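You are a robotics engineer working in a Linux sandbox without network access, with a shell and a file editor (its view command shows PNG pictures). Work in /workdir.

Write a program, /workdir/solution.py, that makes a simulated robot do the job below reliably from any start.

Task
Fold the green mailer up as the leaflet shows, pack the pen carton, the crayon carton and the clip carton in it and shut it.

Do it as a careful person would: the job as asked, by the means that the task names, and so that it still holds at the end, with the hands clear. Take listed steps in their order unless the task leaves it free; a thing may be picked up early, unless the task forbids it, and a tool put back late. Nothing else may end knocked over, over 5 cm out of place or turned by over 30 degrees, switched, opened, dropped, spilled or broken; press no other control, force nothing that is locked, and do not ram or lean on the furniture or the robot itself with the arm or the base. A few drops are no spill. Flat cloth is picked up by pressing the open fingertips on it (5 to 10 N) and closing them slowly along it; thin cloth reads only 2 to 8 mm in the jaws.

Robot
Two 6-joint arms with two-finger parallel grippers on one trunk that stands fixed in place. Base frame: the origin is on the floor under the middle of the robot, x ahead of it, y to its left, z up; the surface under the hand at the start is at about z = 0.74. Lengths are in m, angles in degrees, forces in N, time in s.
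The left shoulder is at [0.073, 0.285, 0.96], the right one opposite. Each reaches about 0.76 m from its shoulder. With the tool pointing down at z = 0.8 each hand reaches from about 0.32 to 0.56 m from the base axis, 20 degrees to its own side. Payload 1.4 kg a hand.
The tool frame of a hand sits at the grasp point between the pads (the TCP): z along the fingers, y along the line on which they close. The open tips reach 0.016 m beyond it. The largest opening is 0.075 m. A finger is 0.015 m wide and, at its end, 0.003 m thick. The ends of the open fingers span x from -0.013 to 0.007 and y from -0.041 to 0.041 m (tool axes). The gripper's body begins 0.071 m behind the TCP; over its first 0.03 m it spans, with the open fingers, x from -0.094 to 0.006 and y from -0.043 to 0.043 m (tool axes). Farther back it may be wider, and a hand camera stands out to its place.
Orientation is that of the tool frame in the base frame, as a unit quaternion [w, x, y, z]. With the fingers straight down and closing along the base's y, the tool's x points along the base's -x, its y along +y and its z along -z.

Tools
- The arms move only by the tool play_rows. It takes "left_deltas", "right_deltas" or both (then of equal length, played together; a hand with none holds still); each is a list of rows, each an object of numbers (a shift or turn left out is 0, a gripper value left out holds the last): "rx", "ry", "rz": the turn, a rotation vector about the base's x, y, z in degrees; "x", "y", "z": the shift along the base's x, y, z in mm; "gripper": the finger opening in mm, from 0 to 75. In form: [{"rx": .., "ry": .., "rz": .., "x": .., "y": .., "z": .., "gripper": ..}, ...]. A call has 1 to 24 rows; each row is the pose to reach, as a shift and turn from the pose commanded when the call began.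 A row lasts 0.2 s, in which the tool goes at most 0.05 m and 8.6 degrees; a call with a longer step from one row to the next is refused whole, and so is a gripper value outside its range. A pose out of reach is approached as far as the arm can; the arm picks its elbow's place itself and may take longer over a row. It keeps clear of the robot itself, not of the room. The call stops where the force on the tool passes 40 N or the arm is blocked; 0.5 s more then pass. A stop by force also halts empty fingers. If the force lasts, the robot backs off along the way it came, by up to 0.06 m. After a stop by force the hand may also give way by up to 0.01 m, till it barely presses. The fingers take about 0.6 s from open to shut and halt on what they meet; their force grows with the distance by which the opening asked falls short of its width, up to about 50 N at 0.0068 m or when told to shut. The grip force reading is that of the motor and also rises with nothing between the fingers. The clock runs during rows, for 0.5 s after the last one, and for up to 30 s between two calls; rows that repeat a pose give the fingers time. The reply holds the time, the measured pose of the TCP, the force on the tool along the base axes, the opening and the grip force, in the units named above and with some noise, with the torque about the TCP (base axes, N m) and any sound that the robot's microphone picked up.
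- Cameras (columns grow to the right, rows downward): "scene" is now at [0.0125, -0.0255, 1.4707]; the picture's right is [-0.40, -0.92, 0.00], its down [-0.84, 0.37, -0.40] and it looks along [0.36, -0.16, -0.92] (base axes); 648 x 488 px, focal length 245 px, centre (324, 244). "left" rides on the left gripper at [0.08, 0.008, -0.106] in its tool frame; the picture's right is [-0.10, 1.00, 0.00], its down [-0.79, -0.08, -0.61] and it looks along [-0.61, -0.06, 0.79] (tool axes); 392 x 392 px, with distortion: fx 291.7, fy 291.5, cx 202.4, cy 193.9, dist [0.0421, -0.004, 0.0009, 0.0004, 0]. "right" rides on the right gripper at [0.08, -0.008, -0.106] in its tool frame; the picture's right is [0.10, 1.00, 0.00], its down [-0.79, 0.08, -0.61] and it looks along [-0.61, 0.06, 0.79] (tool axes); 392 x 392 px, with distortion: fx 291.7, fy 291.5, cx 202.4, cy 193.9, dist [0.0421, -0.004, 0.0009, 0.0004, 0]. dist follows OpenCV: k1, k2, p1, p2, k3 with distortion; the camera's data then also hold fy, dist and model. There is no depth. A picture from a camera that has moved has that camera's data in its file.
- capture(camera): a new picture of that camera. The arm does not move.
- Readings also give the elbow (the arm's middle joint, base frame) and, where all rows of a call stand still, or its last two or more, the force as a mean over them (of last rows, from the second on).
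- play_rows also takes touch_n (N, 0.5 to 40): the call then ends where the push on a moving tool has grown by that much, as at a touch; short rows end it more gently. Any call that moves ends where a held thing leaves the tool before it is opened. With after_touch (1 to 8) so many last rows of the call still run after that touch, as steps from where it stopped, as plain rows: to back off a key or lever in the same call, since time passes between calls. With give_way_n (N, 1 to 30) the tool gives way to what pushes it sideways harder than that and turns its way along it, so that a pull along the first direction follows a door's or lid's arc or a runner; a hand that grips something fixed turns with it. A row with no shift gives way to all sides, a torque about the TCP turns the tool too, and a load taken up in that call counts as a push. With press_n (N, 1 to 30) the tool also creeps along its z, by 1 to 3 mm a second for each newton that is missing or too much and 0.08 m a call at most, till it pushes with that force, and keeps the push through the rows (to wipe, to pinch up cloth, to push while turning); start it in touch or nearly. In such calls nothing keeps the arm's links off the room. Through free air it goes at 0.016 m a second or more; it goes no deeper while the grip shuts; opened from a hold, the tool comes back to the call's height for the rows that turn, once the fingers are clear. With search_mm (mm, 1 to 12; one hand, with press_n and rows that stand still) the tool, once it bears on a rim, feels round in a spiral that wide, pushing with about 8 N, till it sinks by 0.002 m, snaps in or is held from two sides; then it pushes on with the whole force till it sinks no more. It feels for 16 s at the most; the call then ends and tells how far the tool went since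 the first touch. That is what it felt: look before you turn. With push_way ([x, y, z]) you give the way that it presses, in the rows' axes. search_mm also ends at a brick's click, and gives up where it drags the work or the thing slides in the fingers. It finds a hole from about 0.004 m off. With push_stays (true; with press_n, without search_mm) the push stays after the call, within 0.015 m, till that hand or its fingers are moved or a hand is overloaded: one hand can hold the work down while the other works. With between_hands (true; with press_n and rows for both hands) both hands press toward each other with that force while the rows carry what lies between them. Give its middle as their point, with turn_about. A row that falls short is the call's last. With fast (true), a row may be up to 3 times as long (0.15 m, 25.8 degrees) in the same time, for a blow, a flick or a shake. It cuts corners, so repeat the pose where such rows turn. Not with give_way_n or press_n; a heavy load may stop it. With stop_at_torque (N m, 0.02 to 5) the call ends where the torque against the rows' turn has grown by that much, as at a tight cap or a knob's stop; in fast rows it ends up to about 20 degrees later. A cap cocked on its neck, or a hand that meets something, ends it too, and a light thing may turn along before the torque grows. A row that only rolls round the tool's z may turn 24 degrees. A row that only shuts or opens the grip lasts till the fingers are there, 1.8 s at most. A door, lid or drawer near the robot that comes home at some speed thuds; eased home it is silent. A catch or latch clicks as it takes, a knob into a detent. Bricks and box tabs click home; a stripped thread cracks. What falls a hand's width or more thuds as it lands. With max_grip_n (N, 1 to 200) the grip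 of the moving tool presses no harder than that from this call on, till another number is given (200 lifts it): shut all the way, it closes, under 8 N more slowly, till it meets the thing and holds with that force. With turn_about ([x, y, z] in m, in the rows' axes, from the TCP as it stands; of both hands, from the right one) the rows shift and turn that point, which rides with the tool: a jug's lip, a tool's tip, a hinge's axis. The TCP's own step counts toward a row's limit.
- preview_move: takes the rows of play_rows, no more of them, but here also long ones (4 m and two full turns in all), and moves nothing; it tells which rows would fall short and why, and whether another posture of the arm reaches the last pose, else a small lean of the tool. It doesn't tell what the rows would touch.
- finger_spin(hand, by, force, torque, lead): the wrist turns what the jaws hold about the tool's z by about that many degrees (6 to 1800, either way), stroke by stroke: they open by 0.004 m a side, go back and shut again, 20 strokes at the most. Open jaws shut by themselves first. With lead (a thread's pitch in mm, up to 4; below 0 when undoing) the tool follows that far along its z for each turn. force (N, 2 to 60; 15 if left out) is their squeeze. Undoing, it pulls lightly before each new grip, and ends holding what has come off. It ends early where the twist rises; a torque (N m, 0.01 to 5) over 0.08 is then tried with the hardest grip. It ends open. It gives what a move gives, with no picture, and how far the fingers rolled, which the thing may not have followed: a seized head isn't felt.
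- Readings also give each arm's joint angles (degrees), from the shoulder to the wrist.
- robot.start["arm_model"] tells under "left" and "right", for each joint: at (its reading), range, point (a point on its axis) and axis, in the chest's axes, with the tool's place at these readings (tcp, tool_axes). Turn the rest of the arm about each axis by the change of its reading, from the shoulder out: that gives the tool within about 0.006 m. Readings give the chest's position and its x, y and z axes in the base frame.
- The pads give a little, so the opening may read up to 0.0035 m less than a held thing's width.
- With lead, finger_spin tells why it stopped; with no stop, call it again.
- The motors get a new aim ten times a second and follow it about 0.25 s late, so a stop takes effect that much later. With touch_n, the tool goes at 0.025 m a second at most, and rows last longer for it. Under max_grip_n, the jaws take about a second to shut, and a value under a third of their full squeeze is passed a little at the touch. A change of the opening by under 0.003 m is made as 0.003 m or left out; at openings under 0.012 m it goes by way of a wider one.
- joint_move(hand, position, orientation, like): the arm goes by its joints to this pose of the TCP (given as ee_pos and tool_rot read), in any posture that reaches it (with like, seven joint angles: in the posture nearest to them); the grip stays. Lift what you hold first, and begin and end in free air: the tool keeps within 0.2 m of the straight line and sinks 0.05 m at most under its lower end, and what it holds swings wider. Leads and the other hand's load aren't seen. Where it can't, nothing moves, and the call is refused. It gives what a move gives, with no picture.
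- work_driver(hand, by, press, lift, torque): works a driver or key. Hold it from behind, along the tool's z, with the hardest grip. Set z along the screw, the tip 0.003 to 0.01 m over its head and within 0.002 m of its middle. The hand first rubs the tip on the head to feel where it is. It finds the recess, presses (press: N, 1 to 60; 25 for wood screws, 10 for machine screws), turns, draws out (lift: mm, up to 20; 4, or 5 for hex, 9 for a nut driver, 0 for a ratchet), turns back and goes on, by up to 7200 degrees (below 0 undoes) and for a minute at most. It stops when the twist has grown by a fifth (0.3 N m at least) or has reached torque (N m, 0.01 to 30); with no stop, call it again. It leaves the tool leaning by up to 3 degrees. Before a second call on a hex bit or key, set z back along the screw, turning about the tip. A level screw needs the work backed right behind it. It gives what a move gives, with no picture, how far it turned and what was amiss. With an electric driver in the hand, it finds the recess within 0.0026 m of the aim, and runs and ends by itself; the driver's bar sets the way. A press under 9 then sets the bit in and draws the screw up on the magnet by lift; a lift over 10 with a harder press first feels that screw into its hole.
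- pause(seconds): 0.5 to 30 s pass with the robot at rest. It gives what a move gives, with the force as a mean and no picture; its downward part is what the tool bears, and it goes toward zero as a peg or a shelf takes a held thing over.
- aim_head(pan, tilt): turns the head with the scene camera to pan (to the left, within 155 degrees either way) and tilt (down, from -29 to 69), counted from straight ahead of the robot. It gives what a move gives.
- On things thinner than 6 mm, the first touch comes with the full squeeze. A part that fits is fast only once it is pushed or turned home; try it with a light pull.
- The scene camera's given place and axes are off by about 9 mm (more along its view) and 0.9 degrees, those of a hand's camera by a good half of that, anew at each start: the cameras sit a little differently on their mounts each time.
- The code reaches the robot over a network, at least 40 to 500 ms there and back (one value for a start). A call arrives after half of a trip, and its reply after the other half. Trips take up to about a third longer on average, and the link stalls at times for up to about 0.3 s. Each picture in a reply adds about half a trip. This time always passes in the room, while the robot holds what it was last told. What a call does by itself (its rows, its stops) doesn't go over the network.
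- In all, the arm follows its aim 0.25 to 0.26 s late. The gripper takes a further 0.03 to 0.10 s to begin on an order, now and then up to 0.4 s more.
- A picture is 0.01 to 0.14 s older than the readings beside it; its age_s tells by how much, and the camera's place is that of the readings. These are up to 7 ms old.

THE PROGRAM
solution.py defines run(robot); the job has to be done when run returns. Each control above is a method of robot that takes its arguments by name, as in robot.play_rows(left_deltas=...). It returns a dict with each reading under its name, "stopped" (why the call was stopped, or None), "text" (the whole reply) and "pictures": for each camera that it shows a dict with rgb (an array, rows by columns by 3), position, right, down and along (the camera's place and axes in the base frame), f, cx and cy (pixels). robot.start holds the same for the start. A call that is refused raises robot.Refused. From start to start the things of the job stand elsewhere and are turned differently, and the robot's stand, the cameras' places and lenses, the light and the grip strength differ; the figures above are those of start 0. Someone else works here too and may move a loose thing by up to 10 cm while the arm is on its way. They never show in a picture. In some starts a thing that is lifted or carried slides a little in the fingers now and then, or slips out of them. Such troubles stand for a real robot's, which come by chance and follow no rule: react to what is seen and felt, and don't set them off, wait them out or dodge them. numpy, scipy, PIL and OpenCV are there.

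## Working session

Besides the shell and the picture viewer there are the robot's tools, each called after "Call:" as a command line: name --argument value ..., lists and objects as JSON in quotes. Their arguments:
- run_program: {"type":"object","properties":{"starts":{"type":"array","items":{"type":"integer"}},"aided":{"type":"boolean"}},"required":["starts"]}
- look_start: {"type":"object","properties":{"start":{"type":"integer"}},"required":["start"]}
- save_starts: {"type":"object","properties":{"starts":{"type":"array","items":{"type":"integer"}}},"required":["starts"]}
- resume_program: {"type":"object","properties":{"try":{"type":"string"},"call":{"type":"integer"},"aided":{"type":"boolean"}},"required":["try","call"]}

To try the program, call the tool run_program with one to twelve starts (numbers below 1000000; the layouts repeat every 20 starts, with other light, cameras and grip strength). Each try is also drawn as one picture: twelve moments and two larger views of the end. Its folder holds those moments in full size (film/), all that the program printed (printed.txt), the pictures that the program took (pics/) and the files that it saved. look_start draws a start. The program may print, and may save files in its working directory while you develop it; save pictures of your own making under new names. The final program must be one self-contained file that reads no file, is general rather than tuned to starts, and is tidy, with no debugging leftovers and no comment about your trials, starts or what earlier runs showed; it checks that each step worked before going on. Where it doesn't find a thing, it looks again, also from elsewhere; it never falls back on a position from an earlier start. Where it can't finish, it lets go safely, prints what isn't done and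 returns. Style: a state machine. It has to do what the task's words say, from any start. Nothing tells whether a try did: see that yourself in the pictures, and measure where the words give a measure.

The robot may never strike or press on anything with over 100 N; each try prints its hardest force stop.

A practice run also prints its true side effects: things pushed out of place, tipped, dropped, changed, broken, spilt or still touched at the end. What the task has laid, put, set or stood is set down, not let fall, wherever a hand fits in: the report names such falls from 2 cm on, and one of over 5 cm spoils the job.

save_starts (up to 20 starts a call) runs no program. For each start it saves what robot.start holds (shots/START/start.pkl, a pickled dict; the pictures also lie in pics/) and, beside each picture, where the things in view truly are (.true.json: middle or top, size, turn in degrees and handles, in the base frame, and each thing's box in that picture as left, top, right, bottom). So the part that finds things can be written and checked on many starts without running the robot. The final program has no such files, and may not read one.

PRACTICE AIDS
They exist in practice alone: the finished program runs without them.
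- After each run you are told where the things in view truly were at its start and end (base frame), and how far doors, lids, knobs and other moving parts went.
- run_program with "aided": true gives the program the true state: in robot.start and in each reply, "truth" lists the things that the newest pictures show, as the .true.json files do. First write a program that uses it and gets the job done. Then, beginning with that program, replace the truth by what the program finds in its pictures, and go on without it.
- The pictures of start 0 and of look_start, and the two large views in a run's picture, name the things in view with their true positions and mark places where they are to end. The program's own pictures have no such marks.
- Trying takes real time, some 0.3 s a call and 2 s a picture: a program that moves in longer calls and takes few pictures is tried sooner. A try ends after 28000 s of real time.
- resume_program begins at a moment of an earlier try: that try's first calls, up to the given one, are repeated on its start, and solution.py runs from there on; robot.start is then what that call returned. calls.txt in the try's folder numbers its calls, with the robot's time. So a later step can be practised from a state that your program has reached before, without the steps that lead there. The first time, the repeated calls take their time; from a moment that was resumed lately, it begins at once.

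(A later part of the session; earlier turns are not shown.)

```bash
cd /workdir; cat src/e_steps.py
```

```text
# ------------------------------------------------------------------- the job

def mirrored(hand, u, out, z):
    """A point `out` mm from the middle line toward this hand's side."""
    return vec(u, SIDE[hand] * out, z)


def lean(hand, yaw, ahead, inward):
    """Tool axes as given for the right hand, mirrored for the left one."""
    return aim(-SIDE[hand] * yaw, ahead, -SIDE[hand] * inward)


def pointing(way, camera_side):
    """Tool axes with the fingers along `way` and the camera toward `camera_side`."""
    z = unit(vec(*way))
    x = unit(vec(*camera_side) - z * (z @ camera_side))
    return np.c_[x, np.cross(z, x), z]


def blend(x, *knots):
    """Linear interpolation between knots (x, value, ...)."""
    knots = np.array(knots, float)
    return vec(*(np.interp(x, knots[:, 0], column) for column in knots.T[1:]))


def rest_angle(bent):
    """Where a crease springs back to after it was bent this far."""
    return np.sign(bent) * 0.575 * max(abs(bent) - 12, 0)


def on_wall(hinge, angle, radius, v):
    """A point on a wall that turns about the line u = hinge, and the way it moves there.

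    The angle counts from the +u direction upward.
    """
    a = np.radians(angle)
    return vec(hinge + radius * np.cos(a), v, BOARD / 2 + radius * np.sin(a)), vec(-np.sin(a), 0, np.cos(a))


class Job:
    def __init__(self, robot):
        self.robot = robot
        self.sight = Sight(robot.start)
        self.hands = Hands(robot, self.sight)

    def picture(self, camera):
        picture = self.robot.capture(camera=camera)['pictures'][camera]
        return self.sight.view(camera, picture, self.hands.joints())

    def look(self, cameras=('scene',), expect=None, spread=8):
        self.sight.loosen(self.sight.pose.copy())
        self.sight.expect(expect or {}, spread)
        return self.sight.fit([self.picture(c) for c in cameras])

    @staticmethod
    def aside(hand):
        return Goal(mirrored(hand, -40, 260, 170), lean(hand, 70, 0, 30), 75)

    def park(self):
        self.hands.swing(**{h: self.aside(h) for h in HANDS})

    def survey(self):
        self.sight.loosen((330, -40, 0))
        self.hands.reply = self.robot.aim_head(pan=0, tilt=62)
        self.hands.swing(**{h: Goal(mirrored(h, -40, 330, 200), lean(h, 70, 0, 20), 75) for h in HANDS})
        view = self.picture('scene')
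        score, pose = self.sight.search(view, np.radians(np.arange(-32, 33, 4)))
        self.sight.loosen(pose)
        self.sight.fit([view])

    def calibrate(self):
        stations = [((-20, 190, 150), (0, 0, 15)), ((130, 130, 70), (0, 25, 10)), ((10, 230, 60), (0, 0, 10)),
                    ((0, 130, 120), (0, 10, 50)), ((30, 150, 90), (-70, 0, 45)), ((-60, 130, 60), (90, 10, 10)),
                    ((0, 150, 70), (80, 10, 30))]
        shots = []
        for place, tilt in stations:
            self.hands.swing(**{h: Goal(mirrored(h, *place), lean(h, *tilt), 75) for h in HANDS})
            shots.append([self.picture(h) for h in HANDS])
        for k, hand in enumerate(HANDS):
            self.sight.fit_fingertips(hand, [views[k] for views in shots], self.hands.opening(hand))
        self.sight.fit(shots[0], (30, 25, 20, 14, 10, 7, 5, 4, 3))
        for views in shots[1:]:
            self.sight.fit(views)

    def hold(self, hand, u, out, tilt, force=20, brace=(0, 0)):
        axes, spot = lean(hand, *tilt), mirrored(hand, u, out, BOARD)
        self.hands.swing(**{hand: Goal(spot + 120 * UP, axes, 0)})
        self.hands.move(**{hand: Goal(spot + 8 * UP, axes, 0)})
        self.hands.move(**{hand: [Goal(spot, axes, 0), Goal(spot, axes, 0, force=-8 * UP)]}, speed=25)
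        self.hands.press(hand, vec(*brace, -force))

    def unhold(self, hand, *way):
        """Let go of the mailer, leaving straight up or by way of these points."""
        self.hands.ease(hand)
        if way:
            axes = self.hands.tool(hand)[1]
            self.hands.move(**{hand: [Goal(point, axes, 0) for point in way]})
        else:
            self.lift(hand, height=120)
        self.hands.resync(hand)

    def lift(self, *hands, height=110):
        paths = {}
        for hand in hands:
            p, R = self.hands.tool(hand, planned=True)
            tip, grip = p + R @ TIP, self.hands.arms[hand].grip
            paths[hand] = [Goal(tip, R, grip), Goal(tip + 8 * UP, R, grip), Goal((*tip[:2], height), R, grip)]
        self.hands.move(**paths)

    def drag(self, pose, press=4.0, friction=0.45):
        origin, axes = self.hands.frame()
        shift, yaw = axes.T @ (vec(*pose[:2], TABLE_Z) - origin), pose[2] - self.sight.pose[2]
        spots = {hand: mirrored(hand, -10, 95, BOARD) for hand in HANDS}
        tilt = {hand: lean(hand, 80, 5, 15) for hand in HANDS}
        self.hands.swing(**{h: Goal(spots[h] + 100 * UP, tilt[h], 0) for h in HANDS})
        self.hands.move(**{h: Goal(spots[h] + 8 * UP, tilt[h], 0) for h in HANDS})
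        self.hands.move(**{h: [Goal(spots[h], tilt[h], 0), Goal(spots[h], tilt[h], 0, force=-press * UP)]
                           for h in HANDS}, speed=25)
        ends = {h: spin(UP * yaw) @ (self.hands.tip(h) * (1, 1, 0) + BOARD * UP) + shift for h in HANDS}
        for _ in range(3):
            misses = {h: (ends[h] - self.hands.tip(h)) * (1, 1, 0) for h in HANDS}
            if max(np.linalg.norm(miss) for miss in misses.values()) < 8:
                break
            self.hands.move(**{h: Goal(ends[h], spin(UP * yaw) @ tilt[h], 0,
                                       force=press * (friction * miss / max(np.linalg.norm(miss), 8) - UP))
                               for h, miss in misses.items()}, speed=80)
            friction += 0.1
        self.lift(*HANDS)
        self.sight.loosen(pose)

    def sweep(self, hand, goal_at, start, end, step=18, most=6.0):
        """Push a flap from angle to angle, following it and pushing harder where it stalls.

        goal_at(angle, extra) is the finger's goal with `extra` newtons more than usual.
        """
        angles = np.arange(start - 30, end + 20, 1.0)
        tips = np.array([goal_at(a, 0).tip for a in angles])
        angle, extra = start, 0.0
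        for _ in range(int((end - start) / step) + 7):
            aimed = min(angle + step, end + 2)
            goal = goal_at(aimed, extra)
            self.hands.move(**{hand: goal}, speed=80)
            angle = angles[np.linalg.norm(tips - self.hands.tip(hand, goal.finger), axis=1).argmin()]
            self.note(f'  a{angle:.0f}/{aimed:.0f}+{extra:.1f}', hand, goal.finger, ('scene',))
            if angle > end - 3:
                break
            extra = np.clip(extra + 0.15 * (aimed - angle - 2), -2, most)
        return angle

    def peel(self, hand, edge, inward, length, axes, grip, top=45, push=6.5, lift=2.5):
        """Lift a flat flap by the friction of a finger that is pushed against its edge."""
        edge, d = vec(*edge, 0), vec(*inward, 0)
        finger = -int(np.sign(axes[:, 1] @ d))

        def go(*steps, **how):
            self.hands.move(**{hand: [Goal(tip, axes, grip, finger, force) for tip, force in steps]}, **how)
            return self.hands.tip(hand, finger)
        free, start = np.zeros(3), edge - 7 * d
        go((start - 3 * d + 40 * UP, free), (start + 8 * UP, free))
        edge[2] = go((start, free), (start, -2 * UP), speed=25)[2]
        self.note('landed', hand, finger)
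        go(*[(edge + 2 * d, 0.4 * push * d - 2 * UP)] * 2)
        self.note('slid', hand, finger)
        edge = go(*[(edge + 2 * d, push * d - 2.5 * UP)] * 2)
        self.note('engaged', hand, finger)
        path = []
        for t in np.radians(np.arange(7.5, top + 1, 7.5)):
            out, up = -d * np.cos(t) + UP * np.sin(t), d * np.sin(t) + UP * np.cos(t)
            path.append((edge + length * d + length * out, -push * out + lift * up))
        tip = go(*path)
        self.note('peeled', hand, finger)
        return tip, finger
```

```bash
cd /workdir; cat src/f_walls.py src/g_sides.py
```

```text
    # -- front and back wall

    def free_wing(self):
        """Peel the right lid wing up a little, so that a finger can get under it."""
        self.hold('left', 188, 40, (80, 25, 20), 18, (0, -2.5))
        axes = lean('right', 0, 10, 10)
        self.hands.swing(right=Goal((190, -165, 80), axes, 60, -1))
        self.look(('scene', 'right'))
        tip, finger = self.peel('right', (194, -154.5), (0, 1), 62, axes, 60)
        self.hands.move(right=[Goal(p, axes, 60, finger) for p in (tip, (194, -162, tip[2]))], speed=80)
        self.look(('scene', 'right'), {'right lid wing': 14})

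    @staticmethod
    def fork(hinge, angle, force=0.0, v=-101, grip=20):
        """The right hand's lower finger under the lid, which is raised about this hinge."""
        p, n = on_wall(hinge, angle, 172 - hinge, v)
        way = blend(angle, (0, 0.15, 0.82, -0.55), (45, 0, 0.87, -0.5))
        return Goal(p + 2 * n, pointing(way, np.cross(n, way)), grip, -1, force * n)

    def scoop(self):
        axes = self.fork(0, 0).axes
        self.hands.swing(right=Goal((178, -190, 60), axes, 36, -1))
        self.hands.move(right=Goal((178, -176, 12), axes, 36, -1))
        self.hands.move(right=Goal((178, -168, 4), axes, 36, -1), speed=25)
        self.hands.move(right=Goal((172, -103, 6), axes, 20, -1), speed=60)
        self.note('under', 'right', -1)

    def crease_front(self):
        """With the front wall held down, lift all the rest, so that the wall stays raised."""
        self.hold('left', -95, 20, (72, 0, 25), 16)
        self.look()
        self.hands.move(right=[self.fork(-56.5, a, 1.5) for a in (10, 25, 45, 66)])
        self.note('up', 'right', -1, ('scene',))
        self.hands.move(right=[self.fork(-56.5, a) for a in (45, 25, 12)])
        self.unhold('left')
        self.look(('scene',), {'front wall': 22})

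    def lift_back(self):
        self.hold('left', -25, -55, (85, 20, 22), 19)
        self.look()
        self.hands.move(right=[self.fork(56.5, a, 2 + a / 100) for a in (30, 50, 70, 90, 104)], speed=80)
        self.note('up', 'right', -1, ('scene',))
        self.hands.move(right=[self.fork(56.5, 80), self.fork(56.5, 50, grip=40), self.fork(56.5, 50, v=-190, grip=40)])
        self.look(('scene', 'right'), {'back wall': 50})

    @staticmethod
    def behind_back(angle, force=0.0, v=-58, radius=68, ahead=0.0):
        p, n = on_wall(56.5, angle, radius, v)
        way = blend(angle, (40, 0.03, 0.9, -0.4), (90, -0.25, 0.8, -0.52), (130, -0.33, 0.67, -0.67)) + (ahead, 0, 0)
        return Goal(p - 7 * n, pointing(way, np.cross(UP, way)), 0, 0, force * (n + 0.2 * vec(n[2], 0, -n[0])))

    def bend_back(self):
        start, push = self.sight.angles['back wall'], self.behind_back

        def pushing(angle, extra=0.0):
            return push(angle, extra + blend(angle, (start, 0), (108, 2.5), (120, 6), (135, 8), (160, 9))[0])
        self.hands.swing(right=push(start, 0, -205, 85, 0.17))
        self.hands.move(right=[push(start - 14, 0, -170, 72, 0.15), push(start - 14)], speed=80)
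        self.hands.move(right=[pushing(a) for a in (70, 90, 108)])
        self.sweep('right', pushing, 108, 138, step=11)
        self.hands.move(right=[push(125), push(100), push(72), push(60, 0, -180, 80, 0.2)])
        self.unhold('left')
        self.park()
        self.look(('scene', 'left', 'right'), {'back wall': 68, 'lid': -12})

    @staticmethod
    def on_front(angle, radius, pitch, grip, force=(0, 0, 0)):
        """The right hand's near pad on the front wall's outer face; pitch is the wall angle that the fingers lie at."""
        p, n = on_wall(-56.5, 180 - angle, radius, -63)
        return Goal(p + 1.5 * n, turn(0, pitch - 90, 0) @ lean('right', 90, 0, 26), grip, 1, force)

    def raise_front(self):
        """Push the front wall up by its edge and take it between the fingers."""
        self.hold('left', 22, -5, (80, 1, 36), 18, (-2, 0))
        self.look()
        start = self.sight.angles['front wall']
        depth = min(73 * np.sin(np.radians(start)) - 4, 16)

        def push(angle, loaded=True, back=0, up=0):
            p, n = on_wall(-56.5, 180 - angle, 73, -63)
            out = unit(p - vec(-56.5, -63, BOARD / 2))
            normal, radial = blend(angle, (start, 0, 2.5), (start + 15, 2.5, 3.5), (50, 3.6, 2.5), (70, 4, 2))
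            goal = self.on_front(angle, 73, 70, 50, loaded * (-normal * n - radial * out))
            goal.tip += depth * goal.axes[:, 2] - vec(back, 0, -up)
            return goal
        self.hands.swing(right=push(start, False, 10, 50))
        self.hands.move(right=push(start, False, 10), speed=60)
        self.hands.move(right=[push(start, False), push(start)], speed=50)
        self.note('engaged', 'right', 1)
        self.hands.move(right=[push(a) for a in np.linspace(start, 72, 7)[1:]])
        self.note('up', 'right', 1, ('scene', 'right'))
        self.hands.move(right=[self.on_front(72, 46, 72, 12, (3, 0, -7)), self.on_front(72, 46, 72, 0, (0, 0, -7))], speed=25)
        self.note('gripped', 'right', 1, ('scene', 'right'))
        self.unhold('left')

    def bend_front(self):
        """Bend the gripped front wall to its stop, so that it springs back to almost upright."""
        def gripped(angle, grip=0, down=9):
            return self.on_front(angle, 46, angle + 1, grip, -down * UP)
        self.hands.swing(left=self.aside('left'))
        self.hands.move(right=[gripped(a) for a in (85, 100, 116)], rate=20)
        self.note('over', 'right', 1, ('scene',))
        self.hands.press('right', vec(1, 0, -22))
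        self.note('pressed', 'right', 1, ('scene',))
        self.hands.press('right', vec(1, 0, -22), np.repeat((6, 9, 12, 15, 18, 22, 26), 3))
        self.note('opened', 'right', 1, ('scene', 'right'))
        self.ckpt('opened')
        p, n = on_wall(-56.5, 180 - 148, 60, 82)
        axes = lean('left', 90, 12, 33)
        self.hands.swing(left=Goal(p + 90 * UP, axes, 0))
        self.hands.move(left=Goal(p + 14 * UP, axes, 0))
        self.hands.move(left=[Goal(p, axes, 0), Goal(p, axes, 0, force=-8 * UP)], speed=25)
        self.hands.press('left', vec(2, 0, -20))
        self.note('flat', 'left', 0, ('scene', 'right'))
        self.unhold('left')
        self.hands.swing(left=self.aside('left'))
        self.note('left off', 'right', 1, ('scene',))
        self.hands.press('right', vec(1, 0, -14), np.repeat((18, 12, 6, 0), 2))
        self.note('shut', 'right', 1, ('scene',))
        self.hands.ease('right')
        self.note('eased', 'right', 1, ('scene',))
        self.hands.move(right=[gripped(a, 0, 5) for a in (110, 88)], rate=20)
        self.hands.move(right=[gripped(88, 0, 0), gripped(86, 30, 0)])
        self.lift('right', height=120)
        self.hands.resync('right')
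        self.park()
        self.look(('scene', 'left', 'right'), {'front wall': 84, 'left front ear': -27, 'right front ear': -27})

    # -- ears and side walls

    def on_ear(self, hand, wall, angle, extra=None, radius=34, clear=3):
        """From the side, one finger against an ear's outer face and the other beyond its wall."""
        ear, ahead = f'{hand} {wall} ear', 1 if wall == 'back' else -1
        rise = self.sight.angles[f'{wall} wall']
        p, R = ride(ear, {f'{wall} wall': rise, ear: angle}, mirrored(hand, ahead * 96, 100 + radius, -clear), np.eye(3))
        force = 0 if extra is None else extra + 1 + angle / 80
        pitch = ahead * (90 - rise) * blend(angle, (0, 0.3), (120, 0.9))[0]
        axes = turn(0, pitch, 0) @ (lean(hand, -90, 0, 47) if wall == 'back' else lean(hand, 90, 0, 25))
        p[2] = max(p[2], 42)
        return Goal(p, axes, 55, SIDE[hand], force * R[:, 2])

    def fold_ear(self, hand, wall):
        """Push an ear round the corner and pinch it flat onto its wall."""
        def push(angle, extra):
            return self.on_ear(hand, wall, angle, extra)

        def astride(out, grip, inward):
            p = ride(f'{wall} wall', self.sight.angles, mirrored(hand, ahead * 97, out, 0), np.eye(3))[0]
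            return Goal(p, push(126, 0).axes, grip, -outside.finger, mirrored(hand, 0, -inward, 0))
        ahead, start = 1 if wall == 'back' else -1, self.sight.angles[f'{hand} {wall} ear']
        outside = self.on_ear(hand, wall, start, radius=75, clear=30)
        outside.tip[2] += 25
        self.hands.swing(**{hand: outside})
        self.hands.move(**{hand: [self.on_ear(hand, wall, start, clear=20)]}, speed=80)
        self.note('behind', hand, outside.finger, ('scene',))
        self.hands.move(**{hand: [push(a, 0) for a in np.linspace(start, 90, 6)[1:]]}, speed=80)
        self.note('in', hand, outside.finger, ('scene',))
        self.sweep(hand, push, 90, 126, step=36)
        self.hands.move(**{hand: [astride(80, 25, 2.5), astride(80, 5, 1), astride(80, 5, 0)]}, speed=30)
        self.note('pinched', hand, -outside.finger, ('scene', hand))
        self.hands.move(**{hand: [astride(84, 30, 0), astride(92, 45, 0), astride(135, 45, 0)]}, speed=50)

    def nudge_wall(self, hand, wall):
        """Folding an ear drags its wall outward; push the wall back up."""
        ahead = 1 if wall == 'back' else -1

        def push(angle, out, force=0.0):
            p, n = on_wall(56.5, angle, 42, SIDE[hand] * out)
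            mirror = vec(ahead, 1, 1)
            return Goal((p - 7 * n) * mirror, lean(hand, -78, 2 - 5 * ahead, 40), 0, 0, force * n * mirror)
        start = self.sight.angles[f'{wall} wall'] - 20
        outside = push(start, 150)
        outside.tip[2] += 25
        self.hands.swing(**{hand: outside})
        self.hands.move(**{hand: [push(start, 80), push(70, 80, 1), push(86, 80, 3)]}, speed=80)
        self.note('nudged', hand, 0, ('scene',))
        self.hands.move(**{hand: [push(60, 80), push(45, 80), outside]}, speed=80)

    @staticmethod
    def on_side(hand, outer, top, out):
        """A point on the outer face of an inner wall, and the direction into that face."""
        angles = {f'{hand} outer wall': outer, f'{hand} wall top': top * 0.4, f'{hand} inner wall': top * 0.6}
        p, R = ride(f'{hand} inner wall', angles, mirrored(hand, -8, out, 0), np.eye(3))
        return p, R[:, 2]

    def free_side(self, hand):
        inward, axes = mirrored(hand, 0, -1, 0), lean(hand, 0, 8, 10)
        self.hands.swing(**{hand: Goal(mirrored(hand, 0, 262, 80), axes, 60, SIDE[hand])})
        self.look(('scene', hand))
        tip, finger = self.peel(hand, mirrored(hand, 0, 252, 0)[:2], inward[:2], 72, axes, 60, top=60, push=5.5)
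        self.hands.move(**{hand: [Goal(p, axes, 60, finger) for p in (tip, mirrored(hand, 0, 265, tip[2]))]}, speed=80)

    def curl_side(self, hand, end=72):
        """Push the inner wall up by its edge till it leans over, so that it stays raised."""
        start = self.sight.angles[f'{hand} wall top'] + self.sight.angles[f'{hand} inner wall']
        depth, inward = min(72 * np.sin(np.radians(start)) - 5, 15), mirrored(hand, 0, -1, 0)

        def push(angle, loaded=True, back=0, up=0):
            a = np.radians(angle)
            out, n = UP * np.sin(a) - inward * np.cos(a), UP * np.cos(a) + inward * np.sin(a)
            axes = lean(hand, 0, 8, blend(angle, (20, 14), (60, 18))[0])
            way = axes[:, 2] if axes[:, 2] @ n < 0 else -out
            normal, radial = blend(angle, (start, 0, 2), (start + 15, 1.3, 3), (60, 1.8, 2), (90, 2.2, 0.5), (130, 2.5, 0))
            tip = mirrored(hand, -5, 180, BOARD / 2) + 72 * out - 1.5 * n + depth * way - back * inward + up * UP
            return Goal(tip, axes, 60, SIDE[hand], loaded * (normal * n - radial * out))
        self.hands.move(**{hand: [push(start, False, 12, 30), push(start, False, 12)]}, speed=80)
        self.hands.move(**{hand: [push(start, False), push(start)]}, speed=50)
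        self.note('engaged', hand, SIDE[hand], ('scene',))
        self.hands.move(**{hand: [push(a) for a in np.linspace(start, end, 6)[1:]]})
        self.note('curled', hand, SIDE[hand], ('scene',))
        self.hands.move(**{hand: [push(35, False), push(30, False, 25)]})

    def roll_side(self, hand):
        """Raise the outer wall and lay the inner wall over the ears, ending astride of both."""
        finger = -SIDE[hand]

        def push(outer, top, tilt, grip, force):
            p, n = self.on_side(hand, outer, top, 229)
            return Goal(p - 3 * n * (outer < 80), lean(hand, 0, 15, tilt), grip, finger, force * n)
        under = [Goal(mirrored(hand, -8, w, z), lean(hand, 0, 15, 45), 0) for w, z in ((280, 60), (268, 15), (232, 14))]
        self.hands.swing(**{hand: under[0]})
        self.hands.move(**{hand: under[1]})
        self.hands.move(**{hand: under[2]}, speed=80)
        steps = ((3, 48, 45, 0, 1), (12, 66, 45, 25, 1.5), (32, 72, 45, 60, 1.5), (52, 74, 45, 75, 1.5),
                 (72, 78, 42, 72, 2), (90, 92, 30, 62, 2))
        self.hands.move(**{hand: [push(*step) for step in steps] + [self.astride(hand, 45, 14, 52)]}, speed=80)
        self.note('astride', hand, -finger, ('scene',))

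    @staticmethod
    def astride(hand, z, tilt, grip, down=0):
        return Goal(mirrored(hand, -8, 106, z), lean(hand, 0, 15, tilt), grip, SIDE[hand], -down * UP)

    def draw_walls(self, hand):
        """Stand both end walls upright by the top edges of this side's two ears."""
        axes = lean(hand, -80, 0, 50)

        def on(out, z, grip, down):
            return Goal(mirrored(hand, 0, out, z), axes, grip, 0, -down * UP)
        self.hands.swing(**{hand: on(92, 120, 75, 0)})
        self.hands.move(**{hand: on(92, 82, 75, 0)})
        self.hands.move(**{hand: [on(92, 72, 75, 0), on(92, 70, 75, 9)]}, speed=25)
        self.note('on ears', hand, 0, ('scene', hand))
        for step in ((88, 67, 55, 10), (82, 63, 35, 10), (78, 58, 18, 10)):
            self.hands.move(**{hand: [on(*step)] * 2}, speed=25)
            self.note(str(step), hand, 0, ('scene',))
```

```bash
cd /workdir; cat src/c_sight.py; cat dev/harness.py dev/mk2.py
```

```text
# -------------------------------------------------------------------- seeing

class View:
    """One picture, with the pose of its camera as last estimated."""

    def __init__(self, name, picture, joints):
        self.name, self.joints = name, joints
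        self.rgb = cv2.GaussianBlur(np.asarray(picture['rgb'], np.float32), (0, 0), 0.6)
        self.focal = vec(picture['f'], picture.get('fy', picture['f']))
        self.centre = vec(picture['cx'], picture['cy'])
        self.k1, self.k2 = picture['dist'][:2] if 'dist' in picture else (0, 0)
        axes = np.c_[picture['right'], picture['down'], picture['along']]
        self.given = Rotation.from_matrix(axes).as_matrix(), 1000 * vec(*picture['position'])
        self.R, self.eye = self.given
        self.slack = np.zeros(6)
        r, g, b = self.rgb.transpose(2, 0, 1)
        self.light = (r + g + b) / 3
        self.green = (g - (2 * r + b) / 3) / (r + g + b + 20)

    def project(self, points):
        local = (points - self.eye) @ self.R
        xy = local[..., :2] / np.maximum(local[..., 2:], 1)
        r2 = np.minimum((xy ** 2).sum(-1, keepdims=True), 3)
        return xy * (1 + self.k1 * r2 + self.k2 * r2 ** 2) * self.focal + self.centre

    def rays(self, pixels):
        bent = xy = (pixels - self.centre) / self.focal
        for _ in range(3):
            r2 = np.minimum((xy ** 2).sum(-1, keepdims=True), 3)
            xy = bent / (1 + self.k1 * r2 + self.k2 * r2 ** 2)
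        return np.concatenate([xy, np.ones_like(xy[..., :1])], -1) @ self.R.T

    def inside(self, pixels, margin=0):
        size = vec(*self.light.shape[::-1])
        return ((pixels > margin) & (pixels < size - 1 - margin)).all(-1)

    @staticmethod
    def sample(image, pixels):
        return map_coordinates(image, [pixels[..., 1], pixels[..., 0]], order=1, mode='nearest')


class Sight:
    """Joint estimate of the cameras' and arms' errors and of the mailer's state.

    The mailer's outline is matched to the pictures. That calibrates the robot
    while the blank lies flat, and afterwards tracks its pose and its creases.
    """
    SCENE, POSE, FOLDS = slice(0, 6), slice(30, 33), slice(33, 33 + len(HINGES))
    JOINTS = {'left': slice(6, 12), 'right': slice(18, 24)}
    MOUNT = {'left': slice(12, 18), 'right': slice(24, 30)}
    SLACK = np.r_[[1.5] * 3, np.radians([0.4] * 3)]
    GREEN = 0.045

    def __init__(self, start):
        arm = np.r_[np.radians([1.2, 3, 3, 3.5, 2, 2.5]), [5] * 3, np.radians([0.5] * 3)]
        spread = np.r_[[8] * 3, np.radians([0.7] * 3), arm, arm, 1, 1, 0.01, [0.05] * len(HINGES)]
        self.x, self.cov = np.zeros(len(spread)), np.diag(spread ** 2)
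        self.mount = {}
        for hand in HANDS:
            R_cam, eye = View(hand, start['pictures'][hand], None).given
            p, R = read_pose(start, hand)
            self.mount[hand] = R.T @ R_cam, R.T @ (eye - p)

    @property
    def pose(self):
        return self.x[self.POSE]

    @property
    def angles(self):
        return dict(zip(HINGES, self.x[self.FOLDS]))

    def shape(self):
        return Shape(self.pose, self.angles)

    def offsets(self, hand):
        return self.x[self.JOINTS[hand]]

    def reset(self, index, value, spread):
        self.x[index] = value
        self.cov[index, :] = self.cov[:, index] = 0
        self.cov[index, index] = spread ** 2

    def expect(self, angles, spread):
        for name, angle in angles.items():
            self.reset(self.FOLDS.start + HINGES.index(name), angle, spread)

    def loosen(self, pose):
        for i, spread in enumerate((15, 15, 0.1)):
            self.reset(self.POSE.start + i, pose[i], spread)

    def view(self, name, picture, joints):
        """A View, with the joint angles that belong to a hand camera's given pose."""
        view = View(name, picture, dict(joints))
        if name in HANDS:
            R = view.given[0] @ self.mount[name][0].T
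            view.joints[name] = inverse(name, view.given[1] - R @ self.mount[name][1], R, joints[name])[0]
        self.place(view)
        return view

    def place(self, view):
        """Set the view's camera pose; return its twists by state and by slack."""
        twists = np.zeros((len(self.x), 6))
        if view.name == 'scene':
            e = self.x[self.SCENE]
            view.R, view.eye = spin(e[3:]) @ view.given[0], view.given[1] + e[:3]
            twists[self.SCENE] = np.vstack([twist_along(np.eye(3)), twist_about(np.eye(3), view.eye)])
            return twists, np.zeros((6, 6))
        hand, e = view.name, self.x[self.MOUNT[view.name]]
        p, R, points, axes = forward(hand, view.joints[hand] + self.offsets(hand))
        p, R = p + view.slack[:3], spin(view.slack[3:]) @ R
        view.R, view.eye = R @ spin(e[3:]) @ self.mount[hand][0], p + R @ (self.mount[hand][1] + e[:3])
        view.tool = p, R
        twists[self.JOINTS[hand]] = twist_about(axes, points)
        twists[self.MOUNT[hand]] = np.vstack([twist_along(R.T), twist_about(R.T, view.eye)])
        return twists, np.vstack([twist_along(np.eye(3)), twist_about(np.eye(3), p)])

    def hidden(self, view):
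        """Mask of the pixels in which the arms may stand."""
        mask = np.zeros(view.light.shape, np.uint8)
        for hand in HANDS:
            if hand == view.name:
                continue
            p, R, joints, _ = forward(hand, view.joints[hand] + self.offsets(hand))
            links = [(joints[1], joints[2], 55), (joints[2], joints[3], 50), (joints[3], joints[4], 45),
                     (joints[4], p + R @ vec(-44, 0, -85), 52), (p + R @ vec(-30, 0, -60), p, 22),
                     (p + R @ vec(0, 0, -100), p + R @ vec(80, 0, -106), 18)]
            for a, b, radius in links:
                for point in np.linspace(a, b, 14):
                    depth = (point - view.eye) @ view.R[:, 2]
                    if depth > 60:
                        at = np.clip(view.project(point), -2000, 2000).astype(int)
                        cv2.circle(mask, tuple(at.tolist()), int(view.focal[0] * radius / depth), 1, -1)
        return mask

    # -- matching the outline

    def match(self, view, shape, reach):
        """Look for the outline within `reach` mm of where the shape puts it.

        Gives, per edge point found: its panel, the miss in px, and the miss's
        gradient by a twist of that point.
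        """
        points, out, normal = shape.edges()
        pixels = view.project(points)
        depth = (points - view.eye) @ view.R[:, 2]
        tangent = unit(view.project(points + np.cross(normal, out)) - pixels)
        across = tangent @ vec([0, 1], [-1, 0])
        slope = np.stack([((view.project(points + e) - pixels) * across).sum(1) for e in np.eye(3)], 1)
        sign = np.sign((slope * out).sum(1))[:, None]
        across, slope = across * sign, slope * sign
        lean = (slope * normal).sum(1)
        points = points + normal * np.sign(lean)[:, None] * BOARD / 2
        pixels, rim = view.project(points), np.abs(lean) * BOARD
        keep = np.flatnonzero(view.inside(pixels, 4) & (depth > 60))
        keep = keep[view.mask[pixels[keep, 1].astype(int), pixels[keep, 0].astype(int)] == 0]
        for px in (1.5, 4):
            keep = keep[shape.hit(view.eye, view.rays(pixels[keep] + px * across[keep]))[0] < 0]
        keep = keep[shape.hit(view.eye, view.rays(pixels[keep] - (rim[keep, None] + 2) * across[keep]))[0] >= 0]
        if not len(keep):
            return np.zeros(0, int), np.zeros(0), np.zeros((0, 6)), 0
        limit = np.clip(reach * view.focal[0] / depth[keep], 2, 40)
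        steps = np.arange(-np.ceil(limit.max()) - 1, limit.max() + 1.5, 0.5)
        line = pixels[keep, None] + steps[None, :, None] * across[keep, None]

        def along(image, shift):
            return view.sample(image, line + np.reshape(shift, (-1, 1, 1)) * across[keep, None])
        rise = along(view.light, 0.6) - along(view.light, -0.6)
        plausible = ((along(view.green, -2 - rim[keep]) > self.GREEN) & (along(view.green, 2) < self.GREEN)
                     & (np.abs(steps) <= limit[:, None]) & view.inside(line, 3))
        best = np.clip(np.argmax(rise * plausible, 1), 1, len(steps) - 2)
        rows = np.arange(len(keep))
        a, b, c = (rise[rows, best + k] for k in (-1, 0, 1))
        found = plausible[rows, best] & (b > 5) & (b >= a) & (b >= c)
        miss = steps[best] + 0.25 * (a - c) / np.minimum(a - 2 * b + c, -1e-6)
        wrench = np.hstack([slope, np.cross(points, slope)])[keep]
        return EDGE_PANEL[keep][found], miss[found], wrench[found], len(keep)

    def fit(self, views, reaches=(14, 10, 7, 5, 4, 3, 3)):
        """Update the estimate from these views; gives the share of outline that fits."""
        n, prior = len(self.x), self.x.copy()
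        weight = np.zeros((n + 6 * len(views),) * 2)
        weight[:n, :n] = np.linalg.inv(self.cov)
        weight[n:, n:] = np.diag(np.tile(self.SLACK, len(views)) ** -2)
        for view in views:
            self.place(view)
            view.mask = self.hidden(view)
        for reach in reaches:
            shape = self.shape()
            pose_twists, fold_twists = shape.twists()
            H = weight.copy()
            g = weight @ np.r_[prior - self.x, -np.ravel([v.slack for v in views])]
            fitting = sought = 0
            for k, view in enumerate(views):
                twists, slack_twists = self.place(view)
                panel, miss, wrench, count = self.match(view, shape, reach)
                J = np.zeros((len(miss), len(H)))
                J[:, :n] = -wrench @ twists.T
                J[:, n + 6 * k:n + 6 * k + 6] = -wrench @ slack_twists.T
                J[:, self.POSE] = wrench @ pose_twists.T
                J[:, self.FOLDS] = wrench @ fold_twists.T * CARRIERS[panel]
                scale = np.maximum(np.linalg.norm(wrench[:, :3], axis=1) * reach / 4, 0.4)
                w = 1 / (1 + (miss / scale) ** 2) / (2 * scale) ** 2
                H += J.T @ (J * w[:, None])
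                g += J.T @ (w * miss)
                view.fitting = fitting_here = int((np.abs(miss) < 2 * scale).sum())
                view.sought = count
                fitting, sought = fitting + fitting_here, sought + count
            step = np.linalg.solve(H, g)
            self.x += step[:n]
            for k, view in enumerate(views):
                view.slack += step[n + 6 * k:n + 6 * k + 6]
        self.cov = np.linalg.inv(H)[:n, :n]
        for view in views:
            self.place(view)
        return fitting / max(sought, 30)

    def search(self, view, yaws, cell=4.0):
        """Coarse pose of the mailer, by laying its outline over the table's green."""
        xs, ys = np.meshgrid(np.arange(-100, 1000, cell), np.arange(-700, 700, cell), indexing='ij')
        grid = np.stack([xs, ys, np.full_like(xs, TABLE_Z)], -1)
        pixels = view.project(grid)
        light, green = view.sample(view.light, pixels), view.sample(view.green, pixels) > self.GREEN
        seen = view.inside(pixels) & (view.sample(self.hidden(view), pixels) == 0)
        bare = ~green & (light > 0.6 * np.percentile(light[seen], 85))
        evidence = np.float32(seen * (green * 1.0 - bare))
        rays, pad, best = grid.reshape(-1, 3) - view.eye, 60, (-np.inf, None)
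        for yaw in yaws:
            cover = Shape((*self.pose[:2], yaw), self.angles).hit(view.eye, rays)[0] >= 0
            score = cv2.matchTemplate(np.pad(evidence, pad), np.float32(cover.reshape(xs.shape)), cv2.TM_CCORR)
            shift = (vec(*np.unravel_index(score.argmax(), score.shape)) - pad) * cell
            best = max(best, (score.max() / cover.sum(), vec(*self.pose[:2] + shift, yaw)), key=lambda b: b[0])
        return best

    def fit_fingertips(self, hand, views, opening):
        """Correct a hand camera's mount by where its own fingertips show."""
        view = views[0]
        image = np.median([v.rgb[..., 1] for v in views], 0)
        self.place(view)
        tips = np.array([view.tool[0] + view.tool[1] @ vec(5, s * (opening / 2 + 1.5), 16) for s in (-1, 1)])
        seen = [find_fingertip(image, guess) for guess in view.project(tips)]
        if any(pixel is None for pixel in seen):
            return False
        prior, part = self.x.copy(), self.MOUNT[hand]
        for _ in range(3):
            twists = self.place(view)[0][part]
            J = np.zeros((4, len(self.x)))
            for i, tw in enumerate(twists):
                moved = tips - 1e-3 * (tw[:3] + np.cross(tw[3:], tips))
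                J[:, part.start + i] = (view.project(moved) - view.project(tips)).ravel() / 1e-3
            miss = (seen - view.project(tips)).ravel() + J @ (self.x - prior)
            gain = self.cov @ J.T @ np.linalg.inv(J @ self.cov @ J.T + 0.6 ** 2 * np.eye(4))
            self.x = prior + gain @ miss
        self.cov -= gain @ J @ self.cov
        return True


def find_fingertip(image, guess, half=34):
    """The upper end of the dark finger near a guessed pixel, or None."""
    x0, y0 = np.round(guess).astype(int) - half
    window = cv2.resize(np.float32(image[y0:y0 + 2 * half + 12, x0:x0 + 2 * half]), None, fx=4, fy=4)
    ground, finger = np.median(window[:half * 2]), np.percentile(window, 4)
    _, labels, stats, _ = cv2.connectedComponentsWithStats(np.uint8(window < (ground + finger) / 2))
    rooted = [i for i in np.unique(labels[-1]) if i and stats[i, cv2.CC_STAT_TOP] > 0]
    if not rooted or ground - finger < 15:
        return None
    rows, cols = np.nonzero(labels == max(rooted, key=lambda i: stats[i, cv2.CC_STAT_AREA]))
    top = rows < rows.min() + 8
    return vec(x0, y0) + (vec(cols[top].mean(), rows.min()) + 0.5) / 4 - 0.5


import pickle
np.set_printoptions(precision=1,suppress=True,linewidth=170)
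class Count:
    def __init__(s,r): s.r=r;s.n=0;s.start=r.start;s.Refused=r.Refused;s.truth={};s.log=[]
    def __getattr__(s,k):
        def f(**kw):
            s.n+=1;r=getattr(s.r,k)(**kw)
            if k=='capture':
                for t in r.get('truth',[]): s.truth[t['name'].replace('green mailer ','')]=t
            elif k!='preview_move':
                s.truth={}
                odd={a:b for a,b in r.items() if a not in s.start and 'allow' not in a and 'mean' not in a and 'pressing' not in a and a not in('truth','stops so far','stopped','text','pictures')}
                if odd: print('  !!',s.n,str(odd)[:230])
            return r
        return f
AB=lambda n:''.join(w[0] for w in n.split()) if n!='lid' else 'lid'
class Dev(Job):
    states={};shots=[];verbose=True
    def ckpt(s,name):
        d={k:v for k,v in vars(s).items() if k not in('robot','sight','hands')}
        s.states[name]=pickle.dumps(dict(n=s.robot.n,sight=vars(s.sight),arms={h:vars(a) for h,a in s.hands.arms.items()},reply=dict(s.hands.reply,pictures=None,truth=None),job=d))
        pickle.dump(s.states,open('states.pkl','wb'))
    def picture(s,c):
        r=s.robot.capture(camera=c);p=r['pictures'][c];j=s.hands.joints()
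        s.shots.append(dict(n=s.robot.n,name=c,pic=p,joints=j,truth=r.get('truth'),x=s.sight.x.copy(),cov=s.sight.cov.copy(),mount=s.sight.mount,grip={h:s.hands.opening(h) for h in HANDS}))
        return s.sight.view(c,p,j)
    def tr(s): return {n:t['now'] for n,t in s.robot.truth.items() if 'now' in t}
    def tline(s):
        b=s.robot.truth.get('green mailer')
        return ' '.join(f'{AB(n)}={a:.0f}' for n,a in sorted(s.tr().items()) if abs(a)>1.5)+(f" @{b['centre'][0]*1000:.0f},{b['centre'][1]*1000:.0f},{b['yaw']+90:.0f}"+(f" tilt{b['tilt']}" if b['tilt'] else '') if b else '')
    def note(s,tag,hand,finger=0,cams=None):
        if not s.verbose: return
        for c in cams or (hand,): s.picture(c)
        print(tag,s.tline(),'|',hand[0],s.hands.tip(hand,finger),'F',s.felt(hand),f'g{s.hands.opening(hand):.0f}')
    def felt(s,hand):
        H=s.hands;q=read_joints(H.reply,hand);qc=inverse(hand,*H.arms[hand].cmd,q)[0];p,R,P,A=forward(hand,q)
        w=1/(JOINT_DRAG*JOINT_STIFFNESS);J=np.cross(A,p+R@TIP-P)
        return H.frame()[1].T@np.linalg.lstsq(J*w[:,None],(qc-q)*JOINT_STIFFNESS*w,rcond=None)[0]
    def tlook(s,tag,cams=('scene',),kw=None):
        "pose from the pictures, angles from the truth"
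        V=[s.picture(c) for c in cams];s.sight.expect({n:a for n,a in s.sight.angles.items()},3);s.sight.expect(kw or {},8);s.sight.expect(s.tr(),0.5);s.sight.loosen(s.sight.pose.copy());f=s.sight.fit(V,(20,14,10,7,5,4,3,3))
        print(tag,s.tline(),'| est',s.sight.pose*[1,1,57.3],round(f,2),' '.join(f'{AB(n)}~{a:.0f}' for n,a in s.sight.angles.items() if n not in s.tr() and abs(a)>2))
    def look(s,cameras=('scene',),expect=None,spread=8):
        if AIDED: return s.tlook('  look',cameras,expect)
        return Job.look(s,cameras,expect,spread)
AIDED=True
def run(robot):
    r=Count(robot)
    if STATE:
        d=pickle.loads(STATE);r.n=d['n'];r.start=d['reply']
        j=Dev.__new__(Dev);j.robot=r;j.sight=Sight.__new__(Sight);vars(j.sight).update(d['sight']);j.hands=Hands(r,j.sight);vars(j).update(d['job'])
        for h in HANDS: vars(j.hands.arms[h]).update(d['arms'][h])
    else: j=Dev(r)
    try: job(j)
    except Trouble as e: print('TROUBLE',e)
    finally: pickle.dump(j.shots,open('shots.pkl','wb'))

def frame(z,x):
    z=unit(vec(*z));x=vec(*x);x=unit(x-z*(x@z));return np.c_[x,np.cross(z,x),z]
def preview(j,**paths):
    "paths: hand -> list of (tip, axes); short rows are returned"
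    H=j.hands;d={}
    for h,P in paths.items():
        d[h+'_deltas']=[];c=H.arms[h].cmd
        for tip,R in P:
            p,R=forward(h,H.posture(h,Goal(tip,R,0)))[:2]
            d[h+'_deltas'].append(dict(zip(('x','y','z','rx','ry','rz'),np.r_[p-c[0],np.degrees(rotvec(R@c[1].T))].tolist())))
    return j.robot.preview_move(**d)
import sys,glob,pickle
a=sys.argv[1:]
src=''.join(open(f).read() for f in sorted(glob.glob('src/*.py'))+['dev/harness.py',f'dev/{a[0]}.py'])
st=None
if len(a)>1:
    run=glob.glob(f'runs/{a[1]}*')[0];st=pickle.load(open(run+'/states.pkl','rb'))[a[2]];print('resume',run.split('/')[1],pickle.loads(st)['n'])
open('solution.py','w').write(src+f'\nSTATE={st!r}\n')
```

```bash
cd /workdir; cat dev/chk.py dev/k11.py dev/z17.py dev/z1.py dev/show.py; sed -n 990,1025p runs/046_start8/solution.py; ls runs | tail -30
```

```text
exec(open('/workdir/dev/base.py').read())
KO=np.load('/workdir/dev/ko.npy')
KN='tip f1 f2 corner corner rail root motor cam stalk J5m l5 J4 fore fore elbow'.split()
def frames(hand,q):
    s=-SIDE[hand];local=vec([0,0,s],[0,1,0],[0,1,0],[0,1,0],[s,0,0],[0,0,s]);R,t=np.eye(3),vec(60,-300*s,960);F=[]
    for at,axis,angle in zip(JOINT_AT,local,q-JOINT_ZERO):
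        p=R@at+t;R=R@spin(axis*angle);t=p-R@at;F.append((R,p))
    F.append((R,R@TCP_AT+t));return F
def spheres(h,q):
    F=frames(h,q);return np.array([F[int(k[0])][0]@k[1:4]+F[int(k[0])][1] for k in KO])
def cloud(w):
    P=[];T=[]
    for s in (-1,1):
        for d in np.arange(0,97,4.):
            xm=max(-7-.8*d,-73)
            for x in np.linspace(xm,7,2+int((7-xm)/6)):
                for y in (max(0,.25*(d-50)),3+.28*d*(1-.5*(7-x)/(7-xm))): P.append((x,s*(w/2+y),16-d));T.append('f%+d'%s if d>14 else 'tip%+d'%s)
    for x in np.linspace(-94,6,11):
        for y in np.linspace(-43,43,9):
            for z in (-71,-100): P.append((x,y,z));T.append('body')
    for s in (-1,1):
        for x in (-60,-30,5): P.append((x,s*(w/2+32),-108));T.append('root')
    for a in np.radians(np.arange(0,360,30)):
        for z in (-115,-135,-160): P.append((-44+33*np.cos(a),33*np.sin(a),z));T.append('motor')
    for x in (66,94):
        for y in (-22,22):
            for z in (-100,-125): P.append((x,y,z));T.append('cam')
    for x in (20,40,60): P.append((x,0,-120));T.append('cam')
    return np.array(P),np.array(T)
from scipy.ndimage import distance_transform_edt
DM=[distance_transform_edt(PANEL_MAP!=i)/2 for i in range(len(NAMES))]
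AB=lambda n:''.join(w[0] for w in n.split()) if n not in('lid','base') else n
def fake(pose):
    H=Hands.__new__(Hands);S=Sight.__new__(Sight);S.x=np.zeros(60);S.x[S.POSE]=pose[0],pose[1],np.radians(pose[2]);H.sight=S;return H
def check(tag,angles,pose=(380,-30,0),near=12,**goals):
    H=fake(pose);o,A=H.frame();sp={};out=f'{tag}:';fr=fold_frames(angles)
    for h,g in goals.items():
        try: q=H.posture(h,g)
        except Trouble as e: out+=f' [{h[0]} IK {str(e)[-36:]}]';continue
        pt=TIP+vec(0,g.finger*g.grip/2,0);p,R,P,Ax=forward(h,q);J=np.cross(Ax,p+R@pt-P)
        qc=q+J@(A@g.force)/JOINT_STIFFNESS;sp[h]=[spheres(h,q),spheres(h,qc)]
        lim=np.degrees(np.minimum(np.minimum(q,qc)-JOINT_MIN,JOINT_MAX-np.maximum(q,qc)));lim[2]=min(lim[2],np.degrees(q[2])-35)
        body=min(np.maximum(s[:,0]-163,s[:,2]-842).__sub__(KO[:,4]).min() for s in sp[h])
        C,T=cloud(g.grip);X=(p+C@R.T-o)@A;hits={}
        for i,n in enumerate(NAMES):
            L=(X-fr[n][1])@fr[n][0];c=np.clip(np.round(L[:,:2]*2+700),0,1399).astype(int)
            d=np.hypot(DM[i][c[:,1],c[:,0]],np.maximum(np.abs(L[:,2]-1.5)-1.5,0))
            if abs(fr[n][0][2,2])>.999 and fr[n][1][2]<1: continue
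            for part in set(T):
                m=d[T==part].min()
                if m<near: hits[f'{part}>{AB(n)}']=m
        low={part:X[T==part,2].min() for part in('cam','body','root','motor')};lp=min(low,key=low.get)
        out+=f' [{h[0]}'+(f' J{lim.argmin()+1}lim{lim.min():.0f}' if lim.min()<12 else '')+(f' robot{body:.0f}' if body<40 else '')+(f' {lp}z{low[lp]:.0f}' if low[lp]<35 else '')+''.join(f' {k}:{v:.0f}' for k,v in sorted(hits.items()))+']'
    if len(sp)==2:
        gs=[(np.linalg.norm(a[:,None]-b,axis=-1)-KO[:,4][:,None]-KO[:,4]).min() for a in sp['left'] for b in sp['right']]
        out+=f' gap {gs[0]:.0f}/{min(gs):.0f}'
        a,b=sp['left'][np.argmin(gs)//2],sp['right'][np.argmin(gs)%2];k=(np.linalg.norm(a[:,None]-b,axis=-1)-KO[:,4][:,None]-KO[:,4]).argmin();out+=f' ({KN[k//len(KO)]}-{KN[k%len(KO)]})'
    print(out)
exec(open('dev/chk.py').read())
J=Job.__new__(Job);J.sight=type('S',(),{})();A={'front wall':68,'back wall':68,'lid':-12,'right lid wing':20};J.sight.angles=A
for h in HANDS:
 for w in('front','back'):
  for a,c in((0,20),(60,3),(126,3)):
    check(f'{h[0]}{w[0]}{a}',dict(A,**{f'{h} {w} ear':a}),(382,-35,3),near=4,**{h:J.on_ear(h,w,a,0,clear=c),OTHER[h]:Goal(mirrored(OTHER[h],0,45,3),lean(OTHER[h],80,5,25),0,0,(0,0,-18))})
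def job(j):
    H=j.hands
    for h in ('left','right'):
        o=OTHER[h]
        j.hold(o,0,45,(80,5,25),18,(0,2*SIDE[h]));j.look()
        for w in ('front','back'):
            j.fold_ear(h,w);j.look(('scene',h),{f'{h} {w} ear':90})
        if h=='left': j.unhold(o);j.park();j.ckpt('lears')
    j.ckpt('ears')
def job(j):
    j.drag((355,-35,0));j.park();j.look();j.ckpt('drag')
    j.free_wing();j.ckpt('wing')
    j.scoop();j.unhold('left');j.ckpt('under')
    j.crease_front();j.ckpt('creased')
    j.lift_back();j.ckpt('lifted')
    j.bend_back();j.ckpt('back')
import sys,glob,json
from PIL import Image,ImageDraw
# show.py [run] [first] [last] : contact sheet of a run's pictures, scene cropped about the mailer
runs=sorted(glob.glob('runs/*'),key=lambda s:int(s.split('/')[1].split('_')[0]))
a=sys.argv[1:]
run=runs[-1] if not a or a[0]=='-' else glob.glob(f'runs/{a[0]}_*')[0]
fs=[f for f in sorted(glob.glob(run+'/pics/*.png')) if '/000_' not in f]
if len(a)>1: fs=eval('fs['+a[1]+']') if ':' in a[1] else [fs[int(i)] for i in a[1].split(',')]
import numpy as np
S=int(a[2]) if len(a)>2 else 440
cols=min(len(fs),max(1,1800//S));ims=[]
for f in fs:
    im=Image.open(f).convert('RGB')
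    if im.width==im.height: im=im.rotate(180)
    else:
        c=json.load(open(f.replace('.png','.json')));X=np.array([0.37,0,0.8])-c['position'];z=X@c['along']
        u=c['cx']+c['f']*(X@c['right'])/z;v=c['cy']+c['f']*(X@c['down'])/z;r=c['f']*0.36
        im=im.crop((int(u-r),int(v-r),int(u+r),int(v+r)))
    im=im.resize((S,S),Image.LANCZOS);ImageDraw.Draw(im).text((3,3),f.split('/')[-1],fill=(255,0,0));ims.append(im)
W=Image.new('RGB',(cols*S,((len(ims)+cols-1)//cols)*S))
for j,im in enumerate(ims): W.paste(im,((j%cols)*S,(j//cols)*S))
W.save('v/a.png');print(run,len(fs))
        self.park()
        self.look(('scene', 'left', 'right'), {'front wall': 72})

    # -- ears and side walls

    def on_ear(self, hand, wall, angle, extra=None, radius=36, clear=5):
        """The shut fingers, from the side, against the outer face of an ear."""
        ear, ahead = f'{hand} {wall} ear', 1 if wall == 'back' else -1
        stand = self.sight.angles[f'{wall} wall'] + (0 if extra is None else 6 * np.cos(np.radians(angle)))
        p, R = ride(ear, {f'{wall} wall': stand, ear: angle},
                    mirrored(hand, ahead * 81, 100 + radius, -clear), np.eye(3))
        force = 0 if extra is None else extra + 1 + angle / 60
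        p[2] = max(p[2], 24)
        return Goal(p, lean(hand, -78, 2 - 5 * ahead, 40), 0, 0, force * R[:, 2])

    def fold_ear(self, hand, wall):
        def push(angle, extra):
            return self.on_ear(hand, wall, angle, extra)
        start = self.sight.angles[f'{hand} {wall} ear']
        outside = self.on_ear(hand, wall, start, radius=75, clear=26)
        outside.tip[2] += 25
        self.hands.swing(**{hand: outside})
        self.hands.move(**{hand: [self.on_ear(hand, wall, start, clear=24)]}, speed=80)
        self.note('behind', hand, 0, ('scene',))
        self.hands.move(**{hand: [push(a, 0) for a in np.linspace(start, 90, 5)[1:]]}, speed=80)
        self.note('in', hand, 0, ('scene',))
        self.sweep(hand, push, 90, 138, step=24)
        away = self.on_ear(hand, wall, 75, clear=45)
        away.tip[2] = 70
        self.hands.move(**{hand: [push(110, -2), self.on_ear(hand, wall, 80), away]}, speed=80)

    @staticmethod
    def on_side(hand, outer, top, out):
        """A point on the outer face of an inner wall, and the direction into that face."""
        angles = {f'{hand} outer wall': outer, f'{hand} wall top': top * 0.4, f'{hand} inner wall': top * 0.6}
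        p, R = ride(f'{hand} inner wall', angles, mirrored(hand, -8, out, 0), np.eye(3))
033_start8
034_start8
035_start8
036_start8
037_start8
038_start8
039_start8
040_start8
041_start8
042_start8
043_start8
044_start8
045_start8
046_start8
047_start8
048_start8
049_start8
050_start8
051_start8
052_start8
053_start8
054_start8
055_start8
056_start8
057_start8
058_start8
059_start8
060_start8
061_start8
062_start8
```

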